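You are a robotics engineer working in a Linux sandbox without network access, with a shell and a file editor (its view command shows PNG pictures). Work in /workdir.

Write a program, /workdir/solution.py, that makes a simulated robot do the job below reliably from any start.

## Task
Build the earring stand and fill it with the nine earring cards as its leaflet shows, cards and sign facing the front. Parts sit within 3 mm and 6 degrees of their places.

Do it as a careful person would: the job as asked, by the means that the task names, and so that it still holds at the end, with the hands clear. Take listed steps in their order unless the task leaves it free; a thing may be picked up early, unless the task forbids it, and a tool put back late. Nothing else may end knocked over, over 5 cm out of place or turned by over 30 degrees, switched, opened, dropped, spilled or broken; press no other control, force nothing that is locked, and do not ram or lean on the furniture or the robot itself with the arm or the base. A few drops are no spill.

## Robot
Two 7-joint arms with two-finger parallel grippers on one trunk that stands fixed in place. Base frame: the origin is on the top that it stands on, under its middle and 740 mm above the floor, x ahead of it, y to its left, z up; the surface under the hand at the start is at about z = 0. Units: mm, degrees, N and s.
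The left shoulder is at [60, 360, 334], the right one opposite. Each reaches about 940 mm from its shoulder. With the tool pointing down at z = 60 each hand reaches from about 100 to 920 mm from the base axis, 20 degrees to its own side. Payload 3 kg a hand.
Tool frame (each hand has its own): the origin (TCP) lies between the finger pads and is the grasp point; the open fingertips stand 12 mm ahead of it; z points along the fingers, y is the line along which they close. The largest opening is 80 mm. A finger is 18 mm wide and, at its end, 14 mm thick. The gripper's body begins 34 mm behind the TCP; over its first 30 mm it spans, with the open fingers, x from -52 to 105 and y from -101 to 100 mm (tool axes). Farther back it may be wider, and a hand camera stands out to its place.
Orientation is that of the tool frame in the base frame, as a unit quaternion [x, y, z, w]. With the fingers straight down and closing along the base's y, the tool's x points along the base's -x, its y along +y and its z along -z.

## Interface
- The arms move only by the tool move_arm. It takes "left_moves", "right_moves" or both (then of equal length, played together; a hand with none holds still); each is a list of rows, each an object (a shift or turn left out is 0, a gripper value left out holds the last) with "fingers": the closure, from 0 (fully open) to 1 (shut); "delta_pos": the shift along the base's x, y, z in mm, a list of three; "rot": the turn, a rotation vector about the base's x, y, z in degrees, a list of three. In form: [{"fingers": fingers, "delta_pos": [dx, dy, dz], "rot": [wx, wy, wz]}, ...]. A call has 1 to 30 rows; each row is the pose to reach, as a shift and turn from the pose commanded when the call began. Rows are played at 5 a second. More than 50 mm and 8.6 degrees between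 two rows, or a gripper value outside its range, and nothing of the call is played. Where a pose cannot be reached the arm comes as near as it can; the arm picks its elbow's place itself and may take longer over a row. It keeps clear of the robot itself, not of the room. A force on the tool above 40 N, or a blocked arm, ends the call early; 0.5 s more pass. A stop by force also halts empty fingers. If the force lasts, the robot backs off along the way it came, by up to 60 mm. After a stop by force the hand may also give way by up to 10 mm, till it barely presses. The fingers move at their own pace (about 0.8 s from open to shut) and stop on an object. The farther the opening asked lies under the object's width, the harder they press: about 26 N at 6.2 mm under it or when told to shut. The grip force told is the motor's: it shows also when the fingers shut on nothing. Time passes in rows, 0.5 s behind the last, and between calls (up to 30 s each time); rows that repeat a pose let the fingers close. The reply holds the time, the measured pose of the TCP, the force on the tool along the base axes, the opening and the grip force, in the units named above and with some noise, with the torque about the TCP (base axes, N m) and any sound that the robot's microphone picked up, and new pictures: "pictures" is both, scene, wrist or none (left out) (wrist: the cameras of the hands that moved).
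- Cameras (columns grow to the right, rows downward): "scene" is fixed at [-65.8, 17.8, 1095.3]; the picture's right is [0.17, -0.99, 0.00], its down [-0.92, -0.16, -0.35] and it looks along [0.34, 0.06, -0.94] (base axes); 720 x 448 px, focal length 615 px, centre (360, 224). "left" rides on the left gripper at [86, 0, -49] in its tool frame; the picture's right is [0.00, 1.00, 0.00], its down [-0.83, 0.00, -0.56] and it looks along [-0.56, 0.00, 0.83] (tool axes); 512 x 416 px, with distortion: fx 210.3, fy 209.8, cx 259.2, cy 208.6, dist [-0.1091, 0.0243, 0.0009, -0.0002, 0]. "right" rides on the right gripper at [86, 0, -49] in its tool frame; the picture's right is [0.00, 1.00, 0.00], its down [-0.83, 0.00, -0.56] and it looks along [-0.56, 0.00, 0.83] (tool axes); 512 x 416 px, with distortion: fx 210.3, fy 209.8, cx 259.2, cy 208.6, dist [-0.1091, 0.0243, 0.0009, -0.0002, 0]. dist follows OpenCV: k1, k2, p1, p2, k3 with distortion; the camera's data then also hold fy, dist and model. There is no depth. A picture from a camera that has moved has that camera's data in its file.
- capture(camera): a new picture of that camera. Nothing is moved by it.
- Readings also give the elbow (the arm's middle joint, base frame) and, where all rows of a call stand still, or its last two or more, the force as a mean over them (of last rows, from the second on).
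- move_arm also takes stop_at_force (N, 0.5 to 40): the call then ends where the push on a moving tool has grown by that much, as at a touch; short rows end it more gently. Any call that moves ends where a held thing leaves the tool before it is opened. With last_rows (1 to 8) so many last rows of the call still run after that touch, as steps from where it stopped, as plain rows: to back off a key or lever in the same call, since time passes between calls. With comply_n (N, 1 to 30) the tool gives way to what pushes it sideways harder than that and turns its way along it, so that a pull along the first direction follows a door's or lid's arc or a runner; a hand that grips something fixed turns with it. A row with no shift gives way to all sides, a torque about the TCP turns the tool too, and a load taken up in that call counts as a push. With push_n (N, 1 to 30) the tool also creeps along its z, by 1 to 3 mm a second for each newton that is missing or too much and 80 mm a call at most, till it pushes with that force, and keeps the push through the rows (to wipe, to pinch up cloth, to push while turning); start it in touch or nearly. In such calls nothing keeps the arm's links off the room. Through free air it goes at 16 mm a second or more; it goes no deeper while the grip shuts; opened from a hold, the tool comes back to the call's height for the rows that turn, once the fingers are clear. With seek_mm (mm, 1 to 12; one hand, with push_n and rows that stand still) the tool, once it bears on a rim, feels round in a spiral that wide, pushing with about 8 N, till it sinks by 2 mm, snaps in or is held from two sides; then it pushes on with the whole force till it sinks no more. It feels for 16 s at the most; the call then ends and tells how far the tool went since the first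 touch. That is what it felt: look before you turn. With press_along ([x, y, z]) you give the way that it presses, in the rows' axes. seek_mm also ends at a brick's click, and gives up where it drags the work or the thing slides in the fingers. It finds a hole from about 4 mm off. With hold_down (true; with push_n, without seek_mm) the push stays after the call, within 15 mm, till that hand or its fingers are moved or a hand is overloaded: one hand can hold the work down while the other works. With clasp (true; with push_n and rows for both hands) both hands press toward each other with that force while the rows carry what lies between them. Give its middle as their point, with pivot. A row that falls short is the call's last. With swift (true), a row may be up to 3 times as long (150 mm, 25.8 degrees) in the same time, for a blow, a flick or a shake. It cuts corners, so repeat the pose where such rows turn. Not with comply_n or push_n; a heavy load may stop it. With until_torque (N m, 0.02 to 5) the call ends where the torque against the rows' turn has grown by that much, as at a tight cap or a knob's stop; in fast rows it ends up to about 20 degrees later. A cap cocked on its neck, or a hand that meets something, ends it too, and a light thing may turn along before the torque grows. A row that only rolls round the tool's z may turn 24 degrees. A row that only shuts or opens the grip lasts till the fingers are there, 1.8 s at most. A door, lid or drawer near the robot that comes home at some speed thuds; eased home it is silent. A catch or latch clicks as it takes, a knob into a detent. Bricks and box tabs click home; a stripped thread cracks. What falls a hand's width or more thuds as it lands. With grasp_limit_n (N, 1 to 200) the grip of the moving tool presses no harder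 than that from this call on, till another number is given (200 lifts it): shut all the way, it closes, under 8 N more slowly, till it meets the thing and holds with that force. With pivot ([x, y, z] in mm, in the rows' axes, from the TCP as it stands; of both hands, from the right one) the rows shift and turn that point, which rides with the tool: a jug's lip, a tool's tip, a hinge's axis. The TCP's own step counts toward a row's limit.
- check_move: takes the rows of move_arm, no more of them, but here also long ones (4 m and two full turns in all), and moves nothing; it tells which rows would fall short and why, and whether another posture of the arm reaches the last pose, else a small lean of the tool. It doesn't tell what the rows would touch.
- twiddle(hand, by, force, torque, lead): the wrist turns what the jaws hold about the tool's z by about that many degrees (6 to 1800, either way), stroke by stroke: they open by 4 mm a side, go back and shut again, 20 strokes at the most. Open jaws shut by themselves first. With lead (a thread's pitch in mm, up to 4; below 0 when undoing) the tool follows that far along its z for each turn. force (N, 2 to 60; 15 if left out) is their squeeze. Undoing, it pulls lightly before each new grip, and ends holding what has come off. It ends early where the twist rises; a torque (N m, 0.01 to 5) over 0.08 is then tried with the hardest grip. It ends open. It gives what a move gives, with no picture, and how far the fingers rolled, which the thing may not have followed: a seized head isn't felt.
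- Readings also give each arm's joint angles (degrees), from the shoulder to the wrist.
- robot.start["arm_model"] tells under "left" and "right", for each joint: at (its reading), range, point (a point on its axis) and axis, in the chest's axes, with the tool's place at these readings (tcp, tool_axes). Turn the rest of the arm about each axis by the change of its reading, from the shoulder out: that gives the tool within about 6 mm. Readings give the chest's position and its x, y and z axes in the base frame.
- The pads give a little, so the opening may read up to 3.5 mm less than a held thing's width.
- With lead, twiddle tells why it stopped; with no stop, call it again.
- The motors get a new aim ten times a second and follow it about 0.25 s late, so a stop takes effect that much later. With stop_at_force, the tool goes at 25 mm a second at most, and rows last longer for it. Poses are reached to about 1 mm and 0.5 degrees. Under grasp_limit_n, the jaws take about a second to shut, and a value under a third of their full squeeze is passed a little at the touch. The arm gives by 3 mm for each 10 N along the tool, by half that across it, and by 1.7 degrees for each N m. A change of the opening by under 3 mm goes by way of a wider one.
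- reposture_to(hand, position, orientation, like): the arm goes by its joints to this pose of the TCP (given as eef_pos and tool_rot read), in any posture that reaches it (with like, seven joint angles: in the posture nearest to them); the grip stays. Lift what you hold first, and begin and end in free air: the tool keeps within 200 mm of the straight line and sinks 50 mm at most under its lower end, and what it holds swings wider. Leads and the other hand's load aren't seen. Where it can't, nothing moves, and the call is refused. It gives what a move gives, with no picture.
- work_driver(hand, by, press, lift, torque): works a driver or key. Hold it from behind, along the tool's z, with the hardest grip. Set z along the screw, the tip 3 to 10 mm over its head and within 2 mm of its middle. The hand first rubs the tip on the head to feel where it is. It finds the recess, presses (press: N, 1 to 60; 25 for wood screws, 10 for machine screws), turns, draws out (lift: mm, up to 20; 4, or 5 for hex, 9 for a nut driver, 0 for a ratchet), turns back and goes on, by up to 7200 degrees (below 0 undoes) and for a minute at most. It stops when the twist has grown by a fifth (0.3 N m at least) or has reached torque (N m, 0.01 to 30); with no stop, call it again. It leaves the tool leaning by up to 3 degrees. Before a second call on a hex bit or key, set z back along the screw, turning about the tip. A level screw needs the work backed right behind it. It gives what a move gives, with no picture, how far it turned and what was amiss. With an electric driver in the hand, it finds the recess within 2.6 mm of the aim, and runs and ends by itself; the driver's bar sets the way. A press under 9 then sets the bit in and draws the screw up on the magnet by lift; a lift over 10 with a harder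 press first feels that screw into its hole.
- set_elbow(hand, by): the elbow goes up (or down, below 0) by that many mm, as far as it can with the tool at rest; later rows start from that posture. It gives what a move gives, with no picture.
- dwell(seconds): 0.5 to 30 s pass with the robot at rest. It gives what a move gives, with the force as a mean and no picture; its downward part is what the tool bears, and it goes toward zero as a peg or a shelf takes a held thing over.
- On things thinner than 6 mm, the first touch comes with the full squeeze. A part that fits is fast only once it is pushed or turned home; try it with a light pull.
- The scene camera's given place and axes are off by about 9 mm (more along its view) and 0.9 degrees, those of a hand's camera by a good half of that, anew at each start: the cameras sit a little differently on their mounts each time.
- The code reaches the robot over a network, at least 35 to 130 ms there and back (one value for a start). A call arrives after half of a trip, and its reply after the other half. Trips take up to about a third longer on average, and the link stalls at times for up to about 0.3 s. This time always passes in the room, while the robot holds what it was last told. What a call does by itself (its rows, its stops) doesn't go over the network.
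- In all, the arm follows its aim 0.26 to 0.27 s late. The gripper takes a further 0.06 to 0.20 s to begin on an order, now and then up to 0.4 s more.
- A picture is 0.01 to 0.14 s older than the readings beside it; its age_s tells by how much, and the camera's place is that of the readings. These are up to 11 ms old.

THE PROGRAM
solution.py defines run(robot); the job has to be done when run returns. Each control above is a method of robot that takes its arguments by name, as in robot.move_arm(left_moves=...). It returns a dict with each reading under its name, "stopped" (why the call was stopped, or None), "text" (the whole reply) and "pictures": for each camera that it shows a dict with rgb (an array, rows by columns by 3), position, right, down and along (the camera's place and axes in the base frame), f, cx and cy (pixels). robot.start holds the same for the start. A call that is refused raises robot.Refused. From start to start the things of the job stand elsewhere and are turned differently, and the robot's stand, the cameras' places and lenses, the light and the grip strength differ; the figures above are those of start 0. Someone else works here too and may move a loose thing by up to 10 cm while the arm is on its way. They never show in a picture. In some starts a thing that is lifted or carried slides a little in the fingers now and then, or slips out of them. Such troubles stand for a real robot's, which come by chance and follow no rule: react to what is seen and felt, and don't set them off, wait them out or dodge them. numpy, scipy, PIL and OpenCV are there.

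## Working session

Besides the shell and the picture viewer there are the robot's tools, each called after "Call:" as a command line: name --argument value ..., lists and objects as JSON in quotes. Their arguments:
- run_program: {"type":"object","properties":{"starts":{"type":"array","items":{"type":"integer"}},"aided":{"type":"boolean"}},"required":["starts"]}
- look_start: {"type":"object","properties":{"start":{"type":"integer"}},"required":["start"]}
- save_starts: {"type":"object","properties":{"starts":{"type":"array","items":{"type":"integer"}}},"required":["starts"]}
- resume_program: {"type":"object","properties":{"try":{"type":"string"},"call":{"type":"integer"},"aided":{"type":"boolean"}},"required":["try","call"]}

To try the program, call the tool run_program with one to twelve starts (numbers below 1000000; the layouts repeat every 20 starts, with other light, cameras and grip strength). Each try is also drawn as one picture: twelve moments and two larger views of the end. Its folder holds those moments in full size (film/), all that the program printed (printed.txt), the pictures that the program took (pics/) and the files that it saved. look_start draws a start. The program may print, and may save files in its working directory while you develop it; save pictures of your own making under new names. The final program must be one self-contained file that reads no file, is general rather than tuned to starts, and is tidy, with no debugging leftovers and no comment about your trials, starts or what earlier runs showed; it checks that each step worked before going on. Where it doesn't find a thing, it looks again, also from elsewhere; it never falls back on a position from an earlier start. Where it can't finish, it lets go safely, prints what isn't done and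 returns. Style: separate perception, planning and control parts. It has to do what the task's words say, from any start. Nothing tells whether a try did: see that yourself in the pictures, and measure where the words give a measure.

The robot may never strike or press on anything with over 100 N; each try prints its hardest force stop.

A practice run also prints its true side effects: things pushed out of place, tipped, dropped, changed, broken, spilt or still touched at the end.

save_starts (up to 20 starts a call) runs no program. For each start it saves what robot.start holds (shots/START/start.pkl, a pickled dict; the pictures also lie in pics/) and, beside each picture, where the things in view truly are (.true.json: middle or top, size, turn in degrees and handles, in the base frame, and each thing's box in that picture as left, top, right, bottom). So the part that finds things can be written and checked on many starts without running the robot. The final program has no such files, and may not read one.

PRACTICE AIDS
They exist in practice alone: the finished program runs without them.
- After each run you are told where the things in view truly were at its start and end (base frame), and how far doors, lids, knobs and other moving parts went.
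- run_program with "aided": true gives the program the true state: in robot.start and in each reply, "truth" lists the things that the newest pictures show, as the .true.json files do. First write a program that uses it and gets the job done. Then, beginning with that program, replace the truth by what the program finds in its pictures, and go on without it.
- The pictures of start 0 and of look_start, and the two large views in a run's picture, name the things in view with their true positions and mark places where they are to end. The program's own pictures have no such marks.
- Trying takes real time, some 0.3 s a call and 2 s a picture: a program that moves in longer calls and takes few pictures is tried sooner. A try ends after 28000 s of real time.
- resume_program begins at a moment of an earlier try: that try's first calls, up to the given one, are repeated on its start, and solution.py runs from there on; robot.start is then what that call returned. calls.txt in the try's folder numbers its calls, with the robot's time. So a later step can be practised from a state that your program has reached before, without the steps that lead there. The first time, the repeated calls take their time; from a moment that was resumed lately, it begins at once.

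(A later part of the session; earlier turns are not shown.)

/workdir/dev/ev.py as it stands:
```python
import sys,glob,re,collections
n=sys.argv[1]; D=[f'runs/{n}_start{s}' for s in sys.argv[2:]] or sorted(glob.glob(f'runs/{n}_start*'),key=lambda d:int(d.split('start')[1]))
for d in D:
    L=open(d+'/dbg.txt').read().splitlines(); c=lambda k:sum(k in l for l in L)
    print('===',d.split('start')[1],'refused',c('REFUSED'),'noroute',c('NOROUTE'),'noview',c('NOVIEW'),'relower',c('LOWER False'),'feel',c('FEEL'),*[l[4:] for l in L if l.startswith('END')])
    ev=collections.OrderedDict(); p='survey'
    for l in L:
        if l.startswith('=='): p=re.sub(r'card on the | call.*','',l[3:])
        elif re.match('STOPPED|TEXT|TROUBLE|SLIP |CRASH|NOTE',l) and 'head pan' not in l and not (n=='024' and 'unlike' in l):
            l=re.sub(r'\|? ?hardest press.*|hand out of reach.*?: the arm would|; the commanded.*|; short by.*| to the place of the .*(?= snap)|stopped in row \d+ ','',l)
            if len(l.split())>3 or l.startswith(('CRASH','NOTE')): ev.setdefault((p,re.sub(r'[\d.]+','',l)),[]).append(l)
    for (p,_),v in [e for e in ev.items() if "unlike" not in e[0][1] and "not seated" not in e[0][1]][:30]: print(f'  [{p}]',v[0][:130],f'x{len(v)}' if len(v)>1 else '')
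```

Call:
run_program --starts '[163,164,165,166,167,168,169,171,177,178]' --aided true

```text
start 163: the program ran to its end; ended at 2022 s after 1243 calls; force stops 0; side effects: none; picture: runs/053_start163/film.png
truly, at the start (base frame, mm): sign post middle [425.0, -88.0, 112.0], turned -86.0 degrees; stepped cheek middle [328.0, -138.0, 66.0], turned -86.0 degrees; sign post middle [428.0, -132.0, 112.0], turned -86.0 degrees; slotted rail middle [242.0, -202.0, 10.0], turned 4.0 degrees; slotted rail middle [316.0, -250.0, 10.0], turned 0.0 degrees; slotted rail middle [312.0, -334.0, 10.0], turned -17.0 degrees; earring sign middle [448.0, 297.0, 18.0], turned -102.0 degrees; pink drop earring card middle [251.0, 337.0, 38.0], turned -102.0 degrees; daisy earring card middle [263.0, 394.0, 38.0], turned -102.0 degrees; pink drop earring card middle [295.0, 328.0, 38.0], turned -102.0 degrees; daisy earring card middle [307.0, 385.0, 38.0], turned -102.0 degrees; yellow hoop earring card middle [239.0, 279.0, 38.0], turned -102.0 degrees; daisy earring card middle [351.0, 376.0, 38.0], turned -102.0 degrees; yellow hoop earring card middle [283.0, 270.0, 38.0], turned -102.0 degrees; pink drop earring card middle [339.0, 319.0, 38.0], turned -102.0 degrees; yellow hoop earring card middle [327.0, 261.0, 38.0], turned -102.0 degrees
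truly, at the end (base frame, mm): stepped cheek middle [322.0, 177.0, 66.0], turned -90.0 degrees; sign post middle [400.0, 20.0, 112.0], turned 180.0 degrees; stepped cheek middle [321.0, -17.0, 66.0], turned -90.0 degrees; sign post middle [400.0, 140.0, 112.0], turned -59.0 degrees; slotted rail middle [322.0, 80.0, 89.0], turned 90.0 degrees; slotted rail middle [275.0, 81.0, 55.0], turned 90.0 degrees; slotted rail middle [369.0, 80.0, 123.0], turned 90.0 degrees; earring sign middle [401.0, 81.0, 216.0], turned -90.0 degrees; pink drop earring card middle [270.0, 139.0, 87.0], turned -90.0 degrees; daisy earring card middle [318.0, 139.0, 121.0], turned -90.0 degrees; pink drop earring card middle [364.0, 80.0, 155.0], turned -90.0 degrees; daisy earring card middle [270.0, 80.0, 87.0], turned -90.0 degrees; yellow hoop earring card middle [364.0, 139.0, 155.0], turned -90.0 degrees; daisy earring card middle [317.0, 22.0, 121.0], turned -90.0 degrees; yellow hoop earring card middle [364.0, 22.0, 155.0], turned -90.0 degrees; pink drop earring card middle [270.0, 22.0, 87.0], turned -90.0 degrees
bottom rail: the rail slipped out of the fingers
right card on the middle rail: the daisy card slipped out of the fingers
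right post: the post slipped out of the fingers
sign: the sign slipped out of the fingers
The stand is built and filled.

start 164: the program ran to its end; ended at 519 s after 299 calls; force stops 0; side effects: none; picture: runs/053_start164/film.png
truly, at the start (base frame, mm): stepped cheek middle [361.0, -244.0, 66.0], turned -96.0 degrees; sign post middle [460.0, -254.0, 112.0], turned -96.0 degrees; stepped cheek middle [356.0, -288.0, 66.0], turned -96.0 degrees; sign post middle [456.0, -298.0, 112.0], turned -96.0 degrees; slotted rail middle [363.0, -353.0, 10.0], turned 4.0 degrees; slotted rail middle [355.0, -396.0, 10.0], turned 0.0 degrees; slotted rail middle [269.0, -477.0, 10.0], turned 9.0 degrees; earring sign middle [418.0, 157.0, 18.0], turned -83.0 degrees; pink drop earring card middle [181.0, 209.0, 38.0], turned -113.0 degrees; daisy earring card middle [204.0, 264.0, 38.0], turned -113.0 degrees; pink drop earring card middle [222.0, 192.0, 38.0], turned -113.0 degrees; daisy earring card middle [246.0, 246.0, 38.0], turned -113.0 degrees; yellow hoop earring card middle [158.0, 155.0, 38.0], turned -113.0 degrees; daisy earring card middle [287.0, 228.0, 38.0], turned -113.0 degrees; yellow hoop earring card middle [199.0, 137.0, 38.0], turned -113.0 degrees; pink drop earring card middle [264.0, 174.0, 38.0], turned -113.0 degrees
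truly, at the end (base frame, mm): stepped cheek middle [322.0, -167.0, 66.0], turned -90.0 degrees; sign post middle [460.0, -253.0, 112.0], turned -96.0 degrees; stepped cheek middle [322.0, 27.0, 66.0], turned -90.0 degrees; sign post middle [456.0, -297.0, 112.0], turned -96.0 degrees; slotted rail middle [275.0, -70.0, 55.0], turned 90.0 degrees; slotted rail middle [152.0, -466.0, 10.0], turned 68.0 degrees; slotted rail middle [369.0, -70.0, 123.0], turned 90.0 degrees; earring sign middle [418.0, 157.0, 18.0], turned -83.0 degrees; pink drop earring card middle [181.0, 209.0, 38.0], turned -113.0 degrees; daisy earring card middle [204.0, 264.0, 38.0], turned -113.0 degrees; pink drop earring card middle [222.0, 192.0, 38.0], turned -113.0 degrees; daisy earring card middle [246.0, 246.0, 38.0], turned -113.0 degrees; yellow hoop earring card middle [158.0, 155.0, 38.0], turned -113.0 degrees; daisy earring card middle [287.0, 228.0, 38.0], turned -113.0 degrees; yellow hoop earring card middle [199.0, 137.0, 38.0], turned -113.0 degrees; pink drop earring card middle [264.0, 174.0, 38.0], turned -113.0 degrees
bottom rail: the rail slipped out of the fingers
Stopping: the middle rail could not be set in
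Not done: middle rail, left card on the top rail, middle card on the top rail, right card on the top rail, left card on the middle rail, middle card on the middle rail, right card on the middle rail, left card on the bottom rail, middle card on the bottom rail, right card on the bottom rail, left post, right post, sign

start 165: the program ran to its end; ended at 1614 s after 983 calls; force stops 0; side effects: none; picture: runs/053_start165/film.png
truly, at the start (base frame, mm): stepped cheek middle [322.0, -245.0, 66.0], turned -92.0 degrees; sign post middle [422.0, -247.0, 112.0], turned -92.0 degrees; stepped cheek middle [321.0, -289.0, 66.0], turned -92.0 degrees; sign post middle [421.0, -291.0, 112.0], turned -92.0 degrees; slotted rail middle [382.0, -356.0, 10.0], turned -2.0 degrees; slotted rail middle [351.0, -403.0, 10.0], turned 1.0 degrees; slotted rail middle [393.0, -481.0, 10.0], turned 17.0 degrees; earring sign middle [407.0, 199.0, 18.0], turned -103.0 degrees; pink drop earring card middle [192.0, 205.0, 38.0], turned -87.0 degrees; daisy earring card middle [190.0, 264.0, 38.0], turned -87.0 degrees; pink drop earring card middle [237.0, 207.0, 38.0], turned -87.0 degrees; daisy earring card middle [235.0, 266.0, 38.0], turned -87.0 degrees; yellow hoop earring card middle [195.0, 146.0, 38.0], turned -87.0 degrees; daisy earring card middle [279.0, 268.0, 38.0], turned -87.0 degrees; yellow hoop earring card middle [240.0, 148.0, 38.0], turned -87.0 degrees; pink drop earring card middle [282.0, 209.0, 38.0], turned -87.0 degrees
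truly, at the end (base frame, mm): stepped cheek middle [322.0, 27.0, 66.0], turned -90.0 degrees; sign post middle [400.0, -130.0, 112.0], turned -90.0 degrees; stepped cheek middle [322.0, -167.0, 66.0], turned -90.0 degrees; sign post middle [400.0, -10.0, 112.0], turned -120.0 degrees; slotted rail middle [369.0, -69.0, 123.0], turned 90.0 degrees; slotted rail middle [321.0, -70.0, 89.0], turned 90.0 degrees; slotted rail middle [274.0, -70.0, 55.0], turned 90.0 degrees; earring sign middle [401.0, -70.0, 216.0], turned -90.0 degrees; pink drop earring card middle [364.0, -69.0, 155.0], turned -90.0 degrees; daisy earring card middle [317.0, -128.0, 121.0], turned -90.0 degrees; pink drop earring card middle [270.0, -11.0, 87.0], turned -90.0 degrees; daisy earring card middle [317.0, -11.0, 121.0], turned -90.0 degrees; yellow hoop earring card middle [317.0, -69.0, 121.0], turned -90.0 degrees; daisy earring card middle [270.0, -70.0, 87.0], turned -90.0 degrees; yellow hoop earring card middle [364.0, -128.0, 155.0], turned -90.0 degrees; pink drop earring card middle [270.0, -129.0, 87.0], turned -90.0 degrees
left post: the post slipped out of the fingers
sign: the sign slipped out of the fingers
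The stand is built and filled.

start 166: the program ran to its end; ended at 1934 s after 1112 calls; force stops 0; side effects: none; picture: runs/053_start166/film.png
truly, at the start (base frame, mm): stepped cheek middle [299.0, -186.0, 66.0], turned -59.0 degrees; sign post middle [385.0, -135.0, 112.0], turned -59.0 degrees; stepped cheek middle [322.0, -224.0, 66.0], turned -59.0 degrees; sign post middle [407.0, -172.0, 112.0], turned -59.0 degrees; slotted rail middle [338.0, -410.0, 10.0], turned 179.0 degrees; slotted rail middle [494.0, -202.0, 10.0], turned 103.0 degrees; slotted rail middle [267.0, -341.0, 10.0], turned -9.0 degrees; earring sign middle [456.0, 217.0, 18.0], turned -91.0 degrees; pink drop earring card middle [298.0, 301.0, 38.0], turned -86.0 degrees; daisy earring card middle [294.0, 360.0, 38.0], turned -86.0 degrees; pink drop earring card middle [343.0, 304.0, 38.0], turned -86.0 degrees; daisy earring card middle [339.0, 363.0, 38.0], turned -86.0 degrees; yellow hoop earring card middle [302.0, 242.0, 38.0], turned -86.0 degrees; daisy earring card middle [384.0, 366.0, 38.0], turned -86.0 degrees; yellow hoop earring card middle [347.0, 245.0, 38.0], turned -86.0 degrees; pink drop earring card middle [388.0, 307.0, 38.0], turned -86.0 degrees
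truly, at the end (base frame, mm): stepped cheek middle [322.0, -67.0, 66.0], turned -90.0 degrees; sign post middle [400.0, -30.0, 112.0], turned 148.0 degrees; stepped cheek middle [322.0, 127.0, 66.0], turned -90.0 degrees; sign post middle [400.0, 90.0, 112.0], turned 73.0 degrees; slotted rail middle [369.0, 30.0, 123.0], turned -90.0 degrees; slotted rail middle [322.0, 30.0, 89.0], turned 90.0 degrees; slotted rail middle [275.0, 30.0, 55.0], turned 90.0 degrees; earring sign middle [434.0, 218.0, 18.0], turned -86.0 degrees; pink drop earring card middle [271.0, -28.0, 87.0], turned -90.0 degrees; daisy earring card middle [317.0, 89.0, 121.0], turned -90.0 degrees; pink drop earring card middle [270.0, 90.0, 87.0], turned -90.0 degrees; daisy earring card middle [317.0, -28.0, 121.0], turned -90.0 degrees; yellow hoop earring card middle [364.0, 89.0, 155.0], turned -90.0 degrees; daisy earring card middle [270.0, 31.0, 87.0], turned -90.0 degrees; yellow hoop earring card middle [317.0, 30.0, 121.0], turned -90.0 degrees; pink drop earring card middle [364.0, 30.0, 155.0], turned -90.0 degrees
left cheek: the cheek slipped out of the fingers
left post: the post slipped out of the fingers
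right post: the post slipped out of the fingers
sign: the sign slipped out of the fingers
Stopping: the sign could not be set in
Not done: sign

start 167: the program ran to its end; ended at 2306 s after 1409 calls; force stops 0; side effects: none; picture: runs/053_start167/film.png
truly, at the start (base frame, mm): stepped cheek middle [366.0, -134.0, 66.0], turned -88.0 degrees; sign post middle [466.0, -131.0, 112.0], turned -88.0 degrees; stepped cheek middle [368.0, -178.0, 66.0], turned -88.0 degrees; sign post middle [468.0, -175.0, 112.0], turned -88.0 degrees; slotted rail middle [359.0, -248.0, 10.0], turned 4.0 degrees; slotted rail middle [411.0, -308.0, 10.0], turned -170.0 degrees; slotted rail middle [310.0, -391.0, 10.0], turned -169.0 degrees; earring sign middle [460.0, 275.0, 18.0], turned -90.0 degrees; pink drop earring card middle [301.0, 330.0, 38.0], turned -104.0 degrees; daisy earring card middle [315.0, 388.0, 38.0], turned -104.0 degrees; pink drop earring card middle [344.0, 320.0, 38.0], turned -104.0 degrees; daisy earring card middle [359.0, 377.0, 38.0], turned -104.0 degrees; yellow hoop earring card middle [286.0, 273.0, 38.0], turned -104.0 degrees; daisy earring card middle [402.0, 366.0, 38.0], turned -104.0 degrees; yellow hoop earring card middle [330.0, 262.0, 38.0], turned -104.0 degrees; pink drop earring card middle [388.0, 309.0, 38.0], turned -104.0 degrees
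truly, at the end (base frame, mm): stepped cheek middle [322.0, 127.0, 66.0], turned -90.0 degrees; sign post middle [400.0, 90.0, 112.0], turned -90.0 degrees; stepped cheek middle [322.0, -67.0, 66.0], turned -90.0 degrees; sign post middle [400.0, -30.0, 112.0], turned -90.0 degrees; slotted rail middle [322.0, 30.0, 89.0], turned 90.0 degrees; slotted rail middle [274.0, 31.0, 55.0], turned 90.0 degrees; slotted rail middle [368.0, 30.0, 123.0], turned 90.0 degrees; earring sign middle [400.0, 30.0, 216.0], turned -90.0 degrees; pink drop earring card middle [270.0, -28.0, 87.0], turned -90.0 degrees; daisy earring card middle [317.0, -28.0, 121.0], turned -90.0 degrees; pink drop earring card middle [270.0, 90.0, 87.0], turned -90.0 degrees; daisy earring card middle [270.0, 31.0, 87.0], turned -90.0 degrees; yellow hoop earring card middle [317.0, 30.0, 121.0], turned -90.0 degrees; daisy earring card middle [317.0, 88.0, 121.0], turned -90.0 degrees; yellow hoop earring card middle [364.0, -29.0, 155.0], turned -90.0 degrees; pink drop earring card middle [364.0, 29.0, 155.0], turned -90.0 degrees
bottom rail: the rail slipped out of the fingers
top rail: the rail slipped out of the fingers
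middle card on the middle rail: the hoop card slipped out of the fingers
middle card on the middle rail: the fingers met something over the hoop card
sign: the sign slipped out of the fingers
The stand is built and filled.

start 168: the program ran to its end; ended at 1825 s after 1108 calls; force stops 0; side effects: none; picture: runs/053_start168/film.png
truly, at the start (base frame, mm): stepped cheek middle [281.0, -202.0, 66.0], turned -91.0 degrees; sign post middle [381.0, -203.0, 112.0], turned -91.0 degrees; stepped cheek middle [281.0, -246.0, 66.0], turned -91.0 degrees; sign post middle [381.0, -247.0, 112.0], turned -91.0 degrees; slotted rail middle [350.0, -298.0, 10.0], turned -3.0 degrees; slotted rail middle [236.0, -352.0, 10.0], turned 3.0 degrees; slotted rail middle [392.0, -427.0, 10.0], turned -18.0 degrees; earring sign middle [442.0, 261.0, 18.0], turned -87.0 degrees; pink drop earring card middle [275.0, 216.0, 38.0], turned -81.0 degrees; daisy earring card middle [266.0, 274.0, 38.0], turned -81.0 degrees; pink drop earring card middle [320.0, 223.0, 38.0], turned -81.0 degrees; daisy earring card middle [310.0, 281.0, 38.0], turned -81.0 degrees; yellow hoop earring card middle [285.0, 157.0, 38.0], turned -81.0 degrees; daisy earring card middle [355.0, 288.0, 38.0], turned -81.0 degrees; yellow hoop earring card middle [329.0, 165.0, 38.0], turned -81.0 degrees; pink drop earring card middle [364.0, 230.0, 38.0], turned -81.0 degrees
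truly, at the end (base frame, mm): stepped cheek middle [322.0, -117.0, 66.0], turned -90.0 degrees; sign post middle [400.0, 40.0, 112.0], turned -90.0 degrees; stepped cheek middle [322.0, 77.0, 66.0], turned -90.0 degrees; sign post middle [400.0, -80.0, 112.0], turned -90.0 degrees; slotted rail middle [369.0, -20.0, 123.0], turned -90.0 degrees; slotted rail middle [275.0, -20.0, 55.0], turned -90.0 degrees; slotted rail middle [321.0, -20.0, 89.0], turned 90.0 degrees; earring sign middle [400.0, -20.0, 216.0], turned -90.0 degrees; pink drop earring card middle [270.0, -79.0, 87.0], turned -90.0 degrees; daisy earring card middle [317.0, 39.0, 121.0], turned -90.0 degrees; pink drop earring card middle [364.0, -20.0, 155.0], turned -90.0 degrees; daisy earring card middle [270.0, -21.0, 87.0], turned -90.0 degrees; yellow hoop earring card middle [364.0, -79.0, 155.0], turned -90.0 degrees; daisy earring card middle [317.0, -79.0, 121.0], turned -90.0 degrees; yellow hoop earring card middle [317.0, -20.0, 121.0], turned -90.0 degrees; pink drop earring card middle [270.0, 39.0, 87.0], turned -90.0 degrees
top rail: the rail slipped out of the fingers
sign: the sign slipped out of the fingers
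The stand is built and filled.

start 169: the program ran to its end; ended at 2484 s after 1547 calls; force stops 0; side effects: none; picture: runs/053_start169/film.png
truly, at the start (base frame, mm): stepped cheek middle [301.0, -247.0, 66.0], turned -91.0 degrees; sign post middle [401.0, -248.0, 112.0], turned -91.0 degrees; stepped cheek middle [300.0, -291.0, 66.0], turned -91.0 degrees; sign post middle [400.0, -292.0, 112.0], turned -91.0 degrees; slotted rail middle [295.0, -345.0, 10.0], turned -6.0 degrees; slotted rail middle [355.0, -396.0, 10.0], turned 0.0 degrees; slotted rail middle [326.0, -478.0, 10.0], turned -23.0 degrees; earring sign middle [433.0, 207.0, 18.0], turned 115.0 degrees; pink drop earring card middle [196.0, 205.0, 38.0], turned -97.0 degrees; daisy earring card middle [203.0, 263.0, 38.0], turned -97.0 degrees; pink drop earring card middle [240.0, 199.0, 38.0], turned -97.0 degrees; daisy earring card middle [247.0, 258.0, 38.0], turned -97.0 degrees; yellow hoop earring card middle [189.0, 146.0, 38.0], turned -97.0 degrees; daisy earring card middle [292.0, 253.0, 38.0], turned -97.0 degrees; yellow hoop earring card middle [234.0, 141.0, 38.0], turned -97.0 degrees; pink drop earring card middle [285.0, 194.0, 38.0], turned -97.0 degrees
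truly, at the end (base frame, mm): stepped cheek middle [322.0, -167.0, 66.0], turned -90.0 degrees; sign post middle [400.0, -10.0, 112.0], turned -90.0 degrees; stepped cheek middle [322.0, 27.0, 66.0], turned -90.0 degrees; sign post middle [483.0, -138.0, 6.0], turned 160.0 degrees; slotted rail middle [369.0, -70.0, 123.0], turned 90.0 degrees; slotted rail middle [322.0, -69.0, 89.0], turned 90.0 degrees; slotted rail middle [275.0, -70.0, 55.0], turned 90.0 degrees; earring sign middle [433.0, 207.0, 18.0], turned 115.0 degrees; pink drop earring card middle [370.0, -71.0, 155.0], turned -90.0 degrees; daisy earring card middle [318.0, -128.0, 121.0], turned -90.0 degrees; pink drop earring card middle [270.0, -128.0, 87.0], turned -90.0 degrees; daisy earring card middle [317.0, -10.0, 121.0], turned -90.0 degrees; yellow hoop earring card middle [317.0, -69.0, 121.0], turned -90.0 degrees; daisy earring card middle [270.0, -70.0, 87.0], turned -90.0 degrees; yellow hoop earring card middle [371.0, -129.0, 155.0], turned -90.0 degrees; pink drop earring card middle [270.0, -11.0, 87.0], turned -90.0 degrees
left cheek: the cheek slipped out of the fingers
left cheek: the cheek is not to be found
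middle rail: the rail slipped out of the fingers
middle rail: the fingers missed the rail
right card on the middle rail: the daisy card slipped out of the fingers
middle card on the bottom rail: the daisy card slipped out of the fingers
right post: the post slipped out of the fingers
Stopping: the right post could not be set in
Not done: right post, sign

start 171: the program ran to its end; ended at 1701 s after 999 calls; force stops 0; side effects: none; picture: runs/053_start171/film.png
truly, at the start (base frame, mm): stepped cheek middle [188.0, -125.0, 66.0], turned -81.0 degrees; sign post middle [287.0, -109.0, 112.0], turned -81.0 degrees; stepped cheek middle [195.0, -168.0, 66.0], turned -81.0 degrees; sign post middle [294.0, -153.0, 112.0], turned -81.0 degrees; slotted rail middle [540.0, 16.0, 10.0], turned 65.0 degrees; slotted rail middle [494.0, -152.0, 10.0], turned 175.0 degrees; slotted rail middle [443.0, -222.0, 10.0], turned 1.0 degrees; earring sign middle [410.0, 325.0, 18.0], turned -90.0 degrees; pink drop earring card middle [248.0, 371.0, 38.0], turned -105.0 degrees; daisy earring card middle [264.0, 428.0, 38.0], turned -105.0 degrees; pink drop earring card middle [292.0, 359.0, 38.0], turned -105.0 degrees; daisy earring card middle [307.0, 416.0, 38.0], turned -105.0 degrees; yellow hoop earring card middle [233.0, 314.0, 38.0], turned -105.0 degrees; daisy earring card middle [351.0, 404.0, 38.0], turned -105.0 degrees; yellow hoop earring card middle [276.0, 303.0, 38.0], turned -105.0 degrees; pink drop earring card middle [335.0, 348.0, 38.0], turned -105.0 degrees
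truly, at the end (base frame, mm): stepped cheek middle [272.0, -17.0, 66.0], turned -90.0 degrees; sign post middle [350.0, 20.0, 112.0], turned -91.0 degrees; stepped cheek middle [272.0, 177.0, 66.0], turned -90.0 degrees; sign post middle [350.0, 140.0, 112.0], turned 69.0 degrees; slotted rail middle [224.0, 80.0, 55.0], turned 90.0 degrees; slotted rail middle [271.0, 80.0, 89.0], turned -90.0 degrees; slotted rail middle [318.0, 80.0, 123.0], turned 90.0 degrees; earring sign middle [351.0, 80.0, 216.0], turned -90.0 degrees; pink drop earring card middle [314.0, 81.0, 155.0], turned -90.0 degrees; daisy earring card middle [267.0, 138.0, 121.0], turned -90.0 degrees; pink drop earring card middle [220.0, 139.0, 87.0], turned -90.0 degrees; daisy earring card middle [220.0, 80.0, 87.0], turned -90.0 degrees; yellow hoop earring card middle [267.0, 80.0, 121.0], turned -90.0 degrees; daisy earring card middle [267.0, 20.0, 121.0], turned -90.0 degrees; yellow hoop earring card middle [314.0, 22.0, 155.0], turned -90.0 degrees; pink drop earring card middle [220.0, 22.0, 87.0], turned -90.0 degrees
left post: the post slipped out of the fingers
The stand is built and filled.

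start 177: the program ran to its end; ended at 1777 s after 1030 calls; force stops 0; side effects: none; picture: runs/053_start177/film.png
truly, at the start (base frame, mm): stepped cheek middle [348.0, -144.0, 66.0], turned -79.0 degrees; sign post middle [446.0, -124.0, 112.0], turned -79.0 degrees; stepped cheek middle [357.0, -187.0, 66.0], turned -79.0 degrees; sign post middle [455.0, -167.0, 112.0], turned -79.0 degrees; slotted rail middle [355.0, -247.0, 10.0], turned 0.0 degrees; slotted rail middle [355.0, -296.0, 10.0], turned 0.0 degrees; slotted rail middle [359.0, -385.0, 10.0], turned -163.0 degrees; earring sign middle [441.0, 305.0, 18.0], turned -90.0 degrees; pink drop earring card middle [237.0, 328.0, 38.0], turned -112.0 degrees; daisy earring card middle [260.0, 383.0, 38.0], turned -112.0 degrees; pink drop earring card middle [279.0, 311.0, 38.0], turned -112.0 degrees; daisy earring card middle [301.0, 366.0, 38.0], turned -112.0 degrees; yellow hoop earring card middle [215.0, 273.0, 38.0], turned -112.0 degrees; daisy earring card middle [343.0, 348.0, 38.0], turned -112.0 degrees; yellow hoop earring card middle [257.0, 256.0, 38.0], turned -112.0 degrees; pink drop earring card middle [321.0, 294.0, 38.0], turned -112.0 degrees
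truly, at the end (base frame, mm): stepped cheek middle [322.0, -67.0, 66.0], turned -90.0 degrees; sign post middle [400.0, 90.0, 112.0], turned -60.0 degrees; stepped cheek middle [322.0, 127.0, 66.0], turned -90.0 degrees; sign post middle [400.0, -30.0, 112.0], turned -89.0 degrees; slotted rail middle [322.0, 30.0, 89.0], turned 90.0 degrees; slotted rail middle [275.0, 30.0, 55.0], turned -90.0 degrees; slotted rail middle [369.0, 30.0, 123.0], turned -90.0 degrees; earring sign middle [400.0, 31.0, 216.0], turned -91.0 degrees; pink drop earring card middle [270.0, 88.0, 87.0], turned -90.0 degrees; daisy earring card middle [318.0, 89.0, 121.0], turned -90.0 degrees; pink drop earring card middle [364.0, 30.0, 155.0], turned -90.0 degrees; daisy earring card middle [270.0, 30.0, 87.0], turned -90.0 degrees; yellow hoop earring card middle [364.0, 89.0, 155.0], turned -90.0 degrees; daisy earring card middle [318.0, -29.0, 121.0], turned -90.0 degrees; yellow hoop earring card middle [364.0, -28.0, 155.0], turned -90.0 degrees; pink drop earring card middle [270.0, -29.0, 87.0], turned -90.0 degrees
sign: the sign slipped out of the fingers
The stand is built and filled.

start 178: the program ran to its end; ended at 3046 s after 1885 calls; force stops 1, the hardest at 46 N; side effects: none; picture: runs/053_start178/film.png
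truly, at the start (base frame, mm): stepped cheek middle [234.0, -182.0, 66.0], turned -87.0 degrees; sign post middle [334.0, -177.0, 112.0], turned -87.0 degrees; stepped cheek middle [236.0, -226.0, 66.0], turned -87.0 degrees; sign post middle [336.0, -221.0, 112.0], turned -87.0 degrees; slotted rail middle [394.0, -286.0, 10.0], turned -6.0 degrees; slotted rail middle [364.0, -344.0, 10.0], turned 4.0 degrees; slotted rail middle [348.0, -434.0, 10.0], turned -6.0 degrees; earring sign middle [445.0, 191.0, 18.0], turned -95.0 degrees; pink drop earring card middle [197.0, 245.0, 38.0], turned -75.0 degrees; daisy earring card middle [182.0, 302.0, 38.0], turned -75.0 degrees; pink drop earring card middle [240.0, 257.0, 38.0], turned -75.0 degrees; daisy earring card middle [225.0, 314.0, 38.0], turned -75.0 degrees; yellow hoop earring card middle [212.0, 188.0, 38.0], turned -75.0 degrees; daisy earring card middle [268.0, 325.0, 38.0], turned -75.0 degrees; yellow hoop earring card middle [256.0, 200.0, 38.0], turned -75.0 degrees; pink drop earring card middle [284.0, 268.0, 38.0], turned -75.0 degrees
truly, at the end (base frame, mm): stepped cheek middle [322.0, -117.0, 66.0], turned -90.0 degrees; sign post middle [400.0, 40.0, 112.0], turned -56.0 degrees; stepped cheek middle [322.0, 77.0, 66.0], turned -90.0 degrees; sign post middle [400.0, -80.0, 112.0], turned 57.0 degrees; slotted rail middle [369.0, -19.0, 123.0], turned 90.0 degrees; slotted rail middle [321.0, -20.0, 89.0], turned 90.0 degrees; slotted rail middle [274.0, -20.0, 55.0], turned 90.0 degrees; earring sign middle [400.0, -21.0, 216.0], turned -90.0 degrees; pink drop earring card middle [364.0, -19.0, 155.0], turned -90.0 degrees; daisy earring card middle [270.0, -20.0, 87.0], turned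 -90.0 degrees; pink drop earring card middle [270.0, 38.0, 87.0], turned -90.0 degrees; daisy earring card middle [317.0, -79.0, 121.0], turned -90.0 degrees; yellow hoop earring card middle [364.0, 40.0, 155.0], turned -90.0 degrees; daisy earring card middle [317.0, 40.0, 121.0], turned -90.0 degrees; yellow hoop earring card middle [317.0, -19.0, 121.0], turned -90.0 degrees; pink drop earring card middle [270.0, -80.0, 87.0], turned -90.0 degrees
left post: the post slipped out of the fingers
right post: the post slipped out of the fingers
left card on the middle rail: the fingers met something over the daisy card
left card on the middle rail: the fingers met something over the daisy card
left card on the middle rail: the fingers met something over the daisy card
left card on the middle rail: the fingers met something over the daisy card
left card on the middle rail: the fingers met something over the daisy card
left card on the middle rail: the fingers met something over the daisy card
left card on the middle rail: the fingers met something over the daisy card
sign: the sign slipped out of the fingers
sign: the left arm was stopped on its way
The stand is built and filled.
```

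```bash
cd /workdir; python3 dev/ev.py 053 166 | tail -40; ls runs/053_start166 | head -30
```

```text
=== 166 refused 0 noroute 0 noview 1 relower 0 feel 0 cpu 221 s, 143 views, 1112 calls, t 1934
  [left cheek] NOTE injected drop cheek [321. 128. 239.] call 142 snap 7 
  [left cheek] TEXT 143 move_arm heard: thud 
  [left cheek] TROUBLE in deliver the cheek slipped out of the fingers snap 8 
  [left cheek] NOTE find_fallen cheek [320.57 127.61 60.09] call 144 t 246 snap 9 
  [left cheek] NOTE found cheek [329.6 127. 75.2] x [0.99 0. -0.16] z [0.16 0. 0.99] call 177 t 296 snap 10 
  [left cheek] NOTE truly [330.0, 127.0, 75.0] -90.0 9 off 0 
  [left cheek] NOTE examine right call 187 t 314 snap 12 
  [left post] NOTE injected drop post [406. -171. 352.] call 801 snap 58 
  [left post] TEXT 802 move_arm heard: thud, thud 
  [left post] TROUBLE in deliver the post slipped out of the fingers snap 59 
  [left post] NOTE find_fallen post [405.76 -171.69 106.01] call 803 t 1394 snap 60 
  [left post] NOTE found post [443.9 -360.4 6. ] x [0. -0. 1.] z [0.99 -0.13 -0. ] call 841 t 1454 snap 61 
  [left post] NOTE truly [444.0, -360.0, 6.0] -97.0 90 off 0 
  [left post] NOTE examine right call 853 t 1481 snap 63 
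  [right post] NOTE injected drop post [389. -134. 174.] call 920 snap 67 
  [right post] TROUBLE in advance the post slipped out of the fingers snap 68 
  [right post] NOTE find_fallen post [388.62 -133.58 106.01] call 922 t 1587 snap 69 
  [right post] NOTE found post [432.3 -224.8 24.5] x [0.08 -0.16 0.98] z [-0.45 0.87 0.18] call 962 t 1645 snap 70 
  [right post] NOTE truly [432.0, -225.0, 25.0] 43.0 100 off 1 
  [right post] NOTE examine right call 974 t 1670 snap 72 
  [sign] NOTE injected drop sign [428. 218. 117.] call 1068 snap 78 
  [sign] TEXT 1069 move_arm heard: thud 
  [sign] TROUBLE in deliver the sign slipped out of the fingers snap 79 
  [sign] NOTE find_fallen sign [428.01 217.88 20.94] call 1070 t 1840 snap 80 
  [sign] NOTE found sign [434.4 217.9 17.9] x [0.42 0.03 0.91] z [-0.9 -0.06 0.42] call 1110 t 1899 snap 81 
  [sign] NOTE truly [434.0, 218.0, 18.0] -86.0 65 off 0 
  [sign] TROUBLE in fill the sign could not be set in snap 82 
calls.txt
dbg.pkl
dbg.txt
film
film.png
pics
printed.txt
solution.py
```

```bash
cd /workdir; wc -l dev/src/*.py; cat dev/src/51_build.py
```

```text
   190 dev/src/00_geometry.py
   183 dev/src/10_shapes.py
    94 dev/src/20_views.py
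   243 dev/src/21_fit.py
   256 dev/src/22_find.py
   165 dev/src/30_kinematics.py
   202 dev/src/31_routes.py
   133 dev/src/32_grasps.py
   100 dev/src/33_places.py
   302 dev/src/34_transfers.py
   206 dev/src/40_control.py
   175 dev/src/50_survey.py
   302 dev/src/51_build.py
  2551 total
# The fingers keep a part flat between them, but it may slide and turn in that plane. By its edges it may twist too.
HELD = (0.7, 0.2, 0.7, 0.4, 0.5, 0.4), (1, 0, 1, 0, 1, 0)
HELD_EDGEWISE = (1.2, 0.2, 0.7, 0.6, 1.2, 0.6), (1, 0, 1, 0.7, 1, 0.7)
SHIFTS = ((0, 0), (0, 0), (1.5, 0), (-1.5, 0), (0, 2), (0, -2))
MOST_ACTIONS = 30


class Builder:
    """Fills the places of the stand in the leaflet's order. `touched` is the part that a hand was last at,
    until it has been seen at rest again."""

    def __init__(self, driver):
        self.driver, self.scene, self.survey = driver, driver.scene, Survey(driver)
        self.base, self.steps = None, leaflet_steps(None)
        self.touched = self.hold = self.examined = None
        self.failures, self.knocked = [], False

    def fetch(self, part, arm, grasp, reach):
        """Looks at the part from right above it and takes it up, unless it has been moved."""
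        driver = self.driver
        driver.make_way_for(arm)
        driver.set_fingers(arm, min(arm.opening, grasp.opening))
        driver.go(arm, reach.postures[0])
        if not self.survey.is_in_place(part, [driver.clear_look(arm)]):
            return
        self.touched, tool = part, gripping_pose(part, grasp)
        hover = reach.tools[0] @ inverse(reach.tools[1]) @ tool
        by_the_tips = carry(inverse(tool), part.corners)[:, 2].min() > 4
        driver.set_fingers(arm, grasp.opening)
        try:
            for pose, pace in ((raised(tool, 28), 5), (backed_off(tool, -4 * by_the_tips), 2.5)):
                if driver.glide(arm, pose, pace, guard=4) and (inverse(tool) @ arm.tool)[2, 3] < -2.5:
                    raise Knock(f"the fingers met something over the {part.name}")
            driver.grip(arm, part, grasp)
        finally:
            driver.glide(arm, hover)

    def measure_load(self, arm, views, anchors=()):
        """Finds how the part lies in the fingers. Returns how far it has slid or turned; infinity if it isn't made out."""
        part, thought = arm.load, arm.grip
        freedom = Freedom([part], arm.tool, *(HELD_EDGEWISE if arm.grasp.edgewise else HELD))
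        if locate(freedom, views, self.scene.things, anchors, (0, 2, 6, 14, 14, 30)) < FOUND:
            return np.inf
        if part.shape in (POST, RAIL):
            settle_ends(part, views, self.scene.things)
        settle_flip(part, views, self.scene.things)
        arm.grip = inverse(arm.tool) @ part.pose
        return max(apart(inverse(thought), inverse(arm.grip)))

    def examine(self, arm, posture):
        """Shows the load's broad side to the other camera and measures it. Returns how far it has slid, and the views."""
        driver, partner, part = self.driver, self.scene.partner(arm), arm.load
        driver.make_way_for(arm)
        driver.go(arm, posture)
        lookers = [arm] + [partner] * driver.aim_camera(partner, face_sights(part), [part])
        views = [driver.clear_look(looker) for looker in lookers]
        slid = self.measure_load(arm, views)
        if slid == np.inf:
            raise Trouble(f"the {part.name} can't be made out in the fingers")
        self.examined = self.hold
        return slid, views

    def hand_over(self, giver, grasp, give, take):
        driver, taker, part = self.driver, self.scene.partner(giver), giver.load
        slid, views = self.examine(giver, give.postures[1])
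        if slid > 6:
            return
        driver.set_fingers(taker, grasp.opening)
        driver.go(taker, take.postures[0])
        if self.measure_load(giver, views[1:] + [driver.clear_look(looker) for looker in (taker, giver)]) > 6:
            raise Trouble(f"the {part.name} has shifted in the fingers")
        tool = part.pose @ grasp.pose
        driver.set_fingers(taker, grasp.opening)
        try:
            if any(driver.glide(taker, backed_off(tool, distance), 3, guard=3) for distance in (35, 0)):
                raise Trouble(f"the {taker.hand} hand met something on its way to the {part.name}")
            driver.grip(taker, part, grasp)
            driver.release(giver, part, backed_off(giver.aim, BACK_OFF))
        finally:
            empty = taker if giver.load else giver
            driver.glide(empty, backed_off(empty.aim, BACK_OFF))

    def lower(self, arm, place, aside):
        """Lowers the part into its place, giving way to the chamfers that it meets. Tells whether it reaches its seat."""
        driver, push, part, tries = self.driver, HANDLING[place.shape].push, arm.load, 4
        first, *way = place.tools_in(arm)
        if driver.glide(arm, aside @ first, 4, push):
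            return False
        for tool in way:
            while driver.glide(arm, aside @ tool, 1.5, push) and (arm.tool - tool)[2, 3] > 1.5 and not place.is_down(part):
                slope, tries = driver.feel_slope(arm), tries - 1
                strayed = length((arm.tool - aside @ tool)[:2, 3]) > 4
                if strayed or not tries or slope is not None and not slope.any():
                    return False
                if slope is not None:
                    aside = shift(*0.7 * slope) @ aside
                    driver.glide(arm, shift(*0.7 * slope) @ arm.aim)
        return place.is_down(part) and driver.feel_seat(arm)

    def insert(self, arm, place, lookers):
        """Measures the part against the stand and sets it in, over and over until it sits; then lets go.
        Tells whether it got that far, which it doesn't if the stand or the part have shifted."""
        driver, part, hover, drift = self.driver, arm.load, arm.aim, np.zeros(2)
        for failed, aside in enumerate(SHIFTS):
            views = [driver.clear_look(looker) for looker in lookers]
            if not self.survey.is_in_place(self.base, views):
                return False
            for bearer in place.bearers:
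                self.measure_seated(bearer.part, views, (0, 1))
            slid = self.measure_load(arm, views, self.scene.group(self.base))
            if 6 < slid < np.inf or (slid > 2.5 or failed > 1) and self.examined != self.hold:
                self.examine(arm, showing(arm))
                return False
            try:
                if self.lower(arm, place, shift(*aside - drift)):
                    driver.release(arm, part, hover)
                    driver.glide(arm, between(arm.aim, hover, 0.25))
                    return True
                drift = 0.6 * ((arm.tool - arm.aim) @ arm.grip)[:2, 3]
            finally:
                driver.glide(arm, hover, 4)
        self.survey.look_again(self.base, self.base.pose)
        raise Trouble(f"the {place.name} does not go in")

    def measure_seated(self, part, views, widenings=WIDER):
        stand = [thing for thing in self.scene.group(self.base) if thing is not part]
        return locate(Freedom([part], part.pose, HANDLING[part.shape].play), views, self.scene.things, stand, widenings) > FOUND

    def accept(self, place):
        """Counts the place as filled if the part that was just seen at rest sits in it."""
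        part, self.touched = self.touched, None
        if place.holds(part):
            place.part, part.carrier = part, self.base

    def check(self, place, views, widenings=WIDER):
        """Looks for the touched part in its place."""
        self.touched.pose = place.at_rest()
        if self.measure_seated(self.touched, views, widenings):
            settle_flip(self.touched, views, self.scene.things)
            if place.has(self.touched):
                self.accept(place)

    def watch(self, arm, place, way):
        """Brings the other hand's camera beside the place, clear of this hand's way. Returns the arms that see it."""
        postures = [nearest_posture(arm.chain, tool, arm.joints) for tool in way]
        partner, wishes = self.scene.partner(arm), (place.sights(*wish) for wish in ((1, 20), (1.5, 35)))
        watched = any(self.driver.aim_camera(partner, sights, [self.touched], postures) for sights in wishes)
        return [arm] + [partner] * watched

    def deliver(self, arm, place, reach):
        driver = self.driver
        driver.make_way_for(arm)
        driver.go(arm, reach.postures[0])
        driver.glide(arm, reach.tools[-2], 5, HANDLING[place.shape].push)
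        lookers = self.watch(arm, place, reach.tools + place.tools_in(arm))
        if self.insert(arm, place, lookers):
            self.check(place, [driver.clear_look(looker) for looker in lookers])

    def come_with_shut_fingers(self, part, arm, reach):
        self.touched, self.hold = part, (part, arm, None)
        self.failures.append(self.hold)
        self.driver.make_way_for(arm)
        self.driver.set_fingers(arm, 0)
        self.driver.go(arm, reach.postures[0])

    def drag(self, part, arm, reach):
        """Sets the fingertips on a lying part and slides it along."""
        driver, (_, start, *_, end, _) = self.driver, reach.tools
        self.come_with_shut_fingers(part, arm, reach)
        try:
            if not driver.glide(arm, backed_off(start, -10), 2, guard=2) or apart(arm.tool, start)[0] > 10:
                raise Trouble(f"the fingers did not come down on the {part.name}")
            driver.wipe(arm, (end - start)[:3, 3], 3)
            part.pose = end @ inverse(start) @ laid_flat(part)
        finally:
            driver.glide(arm, backed_off(arm.aim, 40), 4)

    def straighten(self, place, part, arm, reach):
        """Nudges a part that leans the wrong way in its place."""
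        driver = self.driver
        self.come_with_shut_fingers(part, arm, reach)
        lookers = self.watch(arm, place, reach.tools)
        if not self.survey.is_in_place(self.base, [driver.clear_look(looker) for looker in lookers]):
            return
        hover, beside, pushed = reach.tools
        driver.set_fingers(arm, 0)
        try:
            if driver.glide(arm, beside, 2, guard=3):
                raise Trouble(f"the fingers met something beside the {part.name}")
            driver.glide(arm, pushed, 0.8, guard=3)
            driver.glide(arm, beside, 3)
        finally:
            driver.glide(arm, hover, 4)
        self.check(place, [driver.clear_look(looker) for looker in lookers])

    def leaning_in(self, place):
        return next(filter(place.has, self.scene.things), None)

    def set_down(self, arm):
        """Lowers the load onto a free stretch of the table and lets go of it."""
        driver, part = self.driver, arm.load
        driver.make_way_for(arm)
        for reach in itertools.islice(ways_down(self.scene, arm), 4):
            if driver.travel(arm, reach.postures[0]):
                driver.glide(arm, shift(z=-15) @ reach.tools[1], 3, guard=3)
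                driver.release(arm, part, reach.tools[0])
                driver.glide(arm, reach.tools[0])
                return
        raise Trouble(f"there is nowhere to set the {part.name} down")

    def advance(self, place):
        """Takes the next action that brings a part nearer to the place. Tells whether there is one."""
        if self.knocked:
            self.knocked = False
            self.survey.look_over(self.touched)
        elif arm := self.scene.loaded_arm():
            self.hold = arm.load, arm, arm.grasp
            relay = Relay(self.scene, arm.load, place, self.failures)
            hopeful = self.failures.count(self.hold) < 4
            if handover := hopeful and relay.handover(arm):
                self.hand_over(arm, *handover)
            elif hopeful and relay.failed and self.examined != self.hold:
                self.examine(arm, showing(arm))
            elif reach := hopeful and relay.delivery(arm):
                self.deliver(arm, place, reach)
            else:
                self.set_down(arm)
        elif self.touched:
            self.survey.find_fallen(self.touched, [place.at_rest()])
            self.accept(place)
        elif (part := self.leaning_in(place)) and (nudge := Relay(self.scene, part, place, self.failures).nudge()):
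            self.straighten(place, part, *nudge)
        elif option := next(fetches_for(self.scene, place, self.failures), None):
            self.hold = option[1][:3]
            self.fetch(*option[1])
        elif drag := next(drags_for(self.scene, place, self.failures), None):
            self.drag(*drag)
        else:
            return False
        return True

    def fill(self, place):
        """Works at the place until it is filled. A part that is in it and can't be made to lean otherwise is left so."""
        for _ in range(MOST_ACTIONS):
            try:
                if place.part or not self.advance(place):
                    break
            except Trouble as trouble:
                print(f"{place.name}: {trouble}")
                self.failures.append(self.hold)
                self.examined, self.knocked = None, isinstance(trouble, Knock)
        place.part = place.part or not self.touched and self.leaning_in(place)
        if not place.part:
            raise Trouble(f"the {place.name} could not be set in")
        place.part.carrier = self.base

    def inspect(self):
        """Looks over the cards and the sign, which rest on all else, and sets right what sits badly or shows its back.
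        Tells whether nothing had to be touched."""
        places = [place for place in itertools.chain(*self.steps) if place.part and place.shape not in (CHEEK, RAIL, POST)]
        if not places:
            return True
        views = list(self.survey.looks_at(self.base.middle + 100 * Z, 300, ((35, 35), (-35, 35)), self.scene.things))
        self.survey.is_in_place(self.base, views)
        hold = self.hold
        for place in places:
            self.touched, place.part.carrier, place.part = place.part, None, None
            self.touched.open_flips = [ABOUT_FACE]
            self.check(place, views, (0, 1, 3))
            self.fill(place)
        return self.hold is hold

    def run(self):
        self.base = self.survey.run()
        self.steps = leaflet_steps(self.base)
        for step in self.steps:
            while empty := [place for place in step if not place.part]:
                self.fill(easiest_order(self.scene, empty)[1][0])
            for _ in range(3):
                if self.inspect():
                    break

    def wind_up(self):
        """Sets down what is still held, takes the hands clear and tells what isn't done."""
        with contextlib.suppress(Trouble):
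            if arm := self.scene.loaded_arm():
                self.set_down(arm)
        for arm in self.scene.arms.values():
            with contextlib.suppress(Trouble):
                self.driver.make_way_for(arm)
        missing = [place.name for place in itertools.chain(*self.steps) if not place.part]
        print("Not done: " + ", ".join(missing) if missing else "The stand is built and filled.")


def run(robot):
    builder = Builder(Driver(robot))
    try:
        builder.run()
    except (Trouble, robot.Refused) as trouble:
        print(f"Stopping: {trouble}")
    finally:
        builder.wind_up()
```

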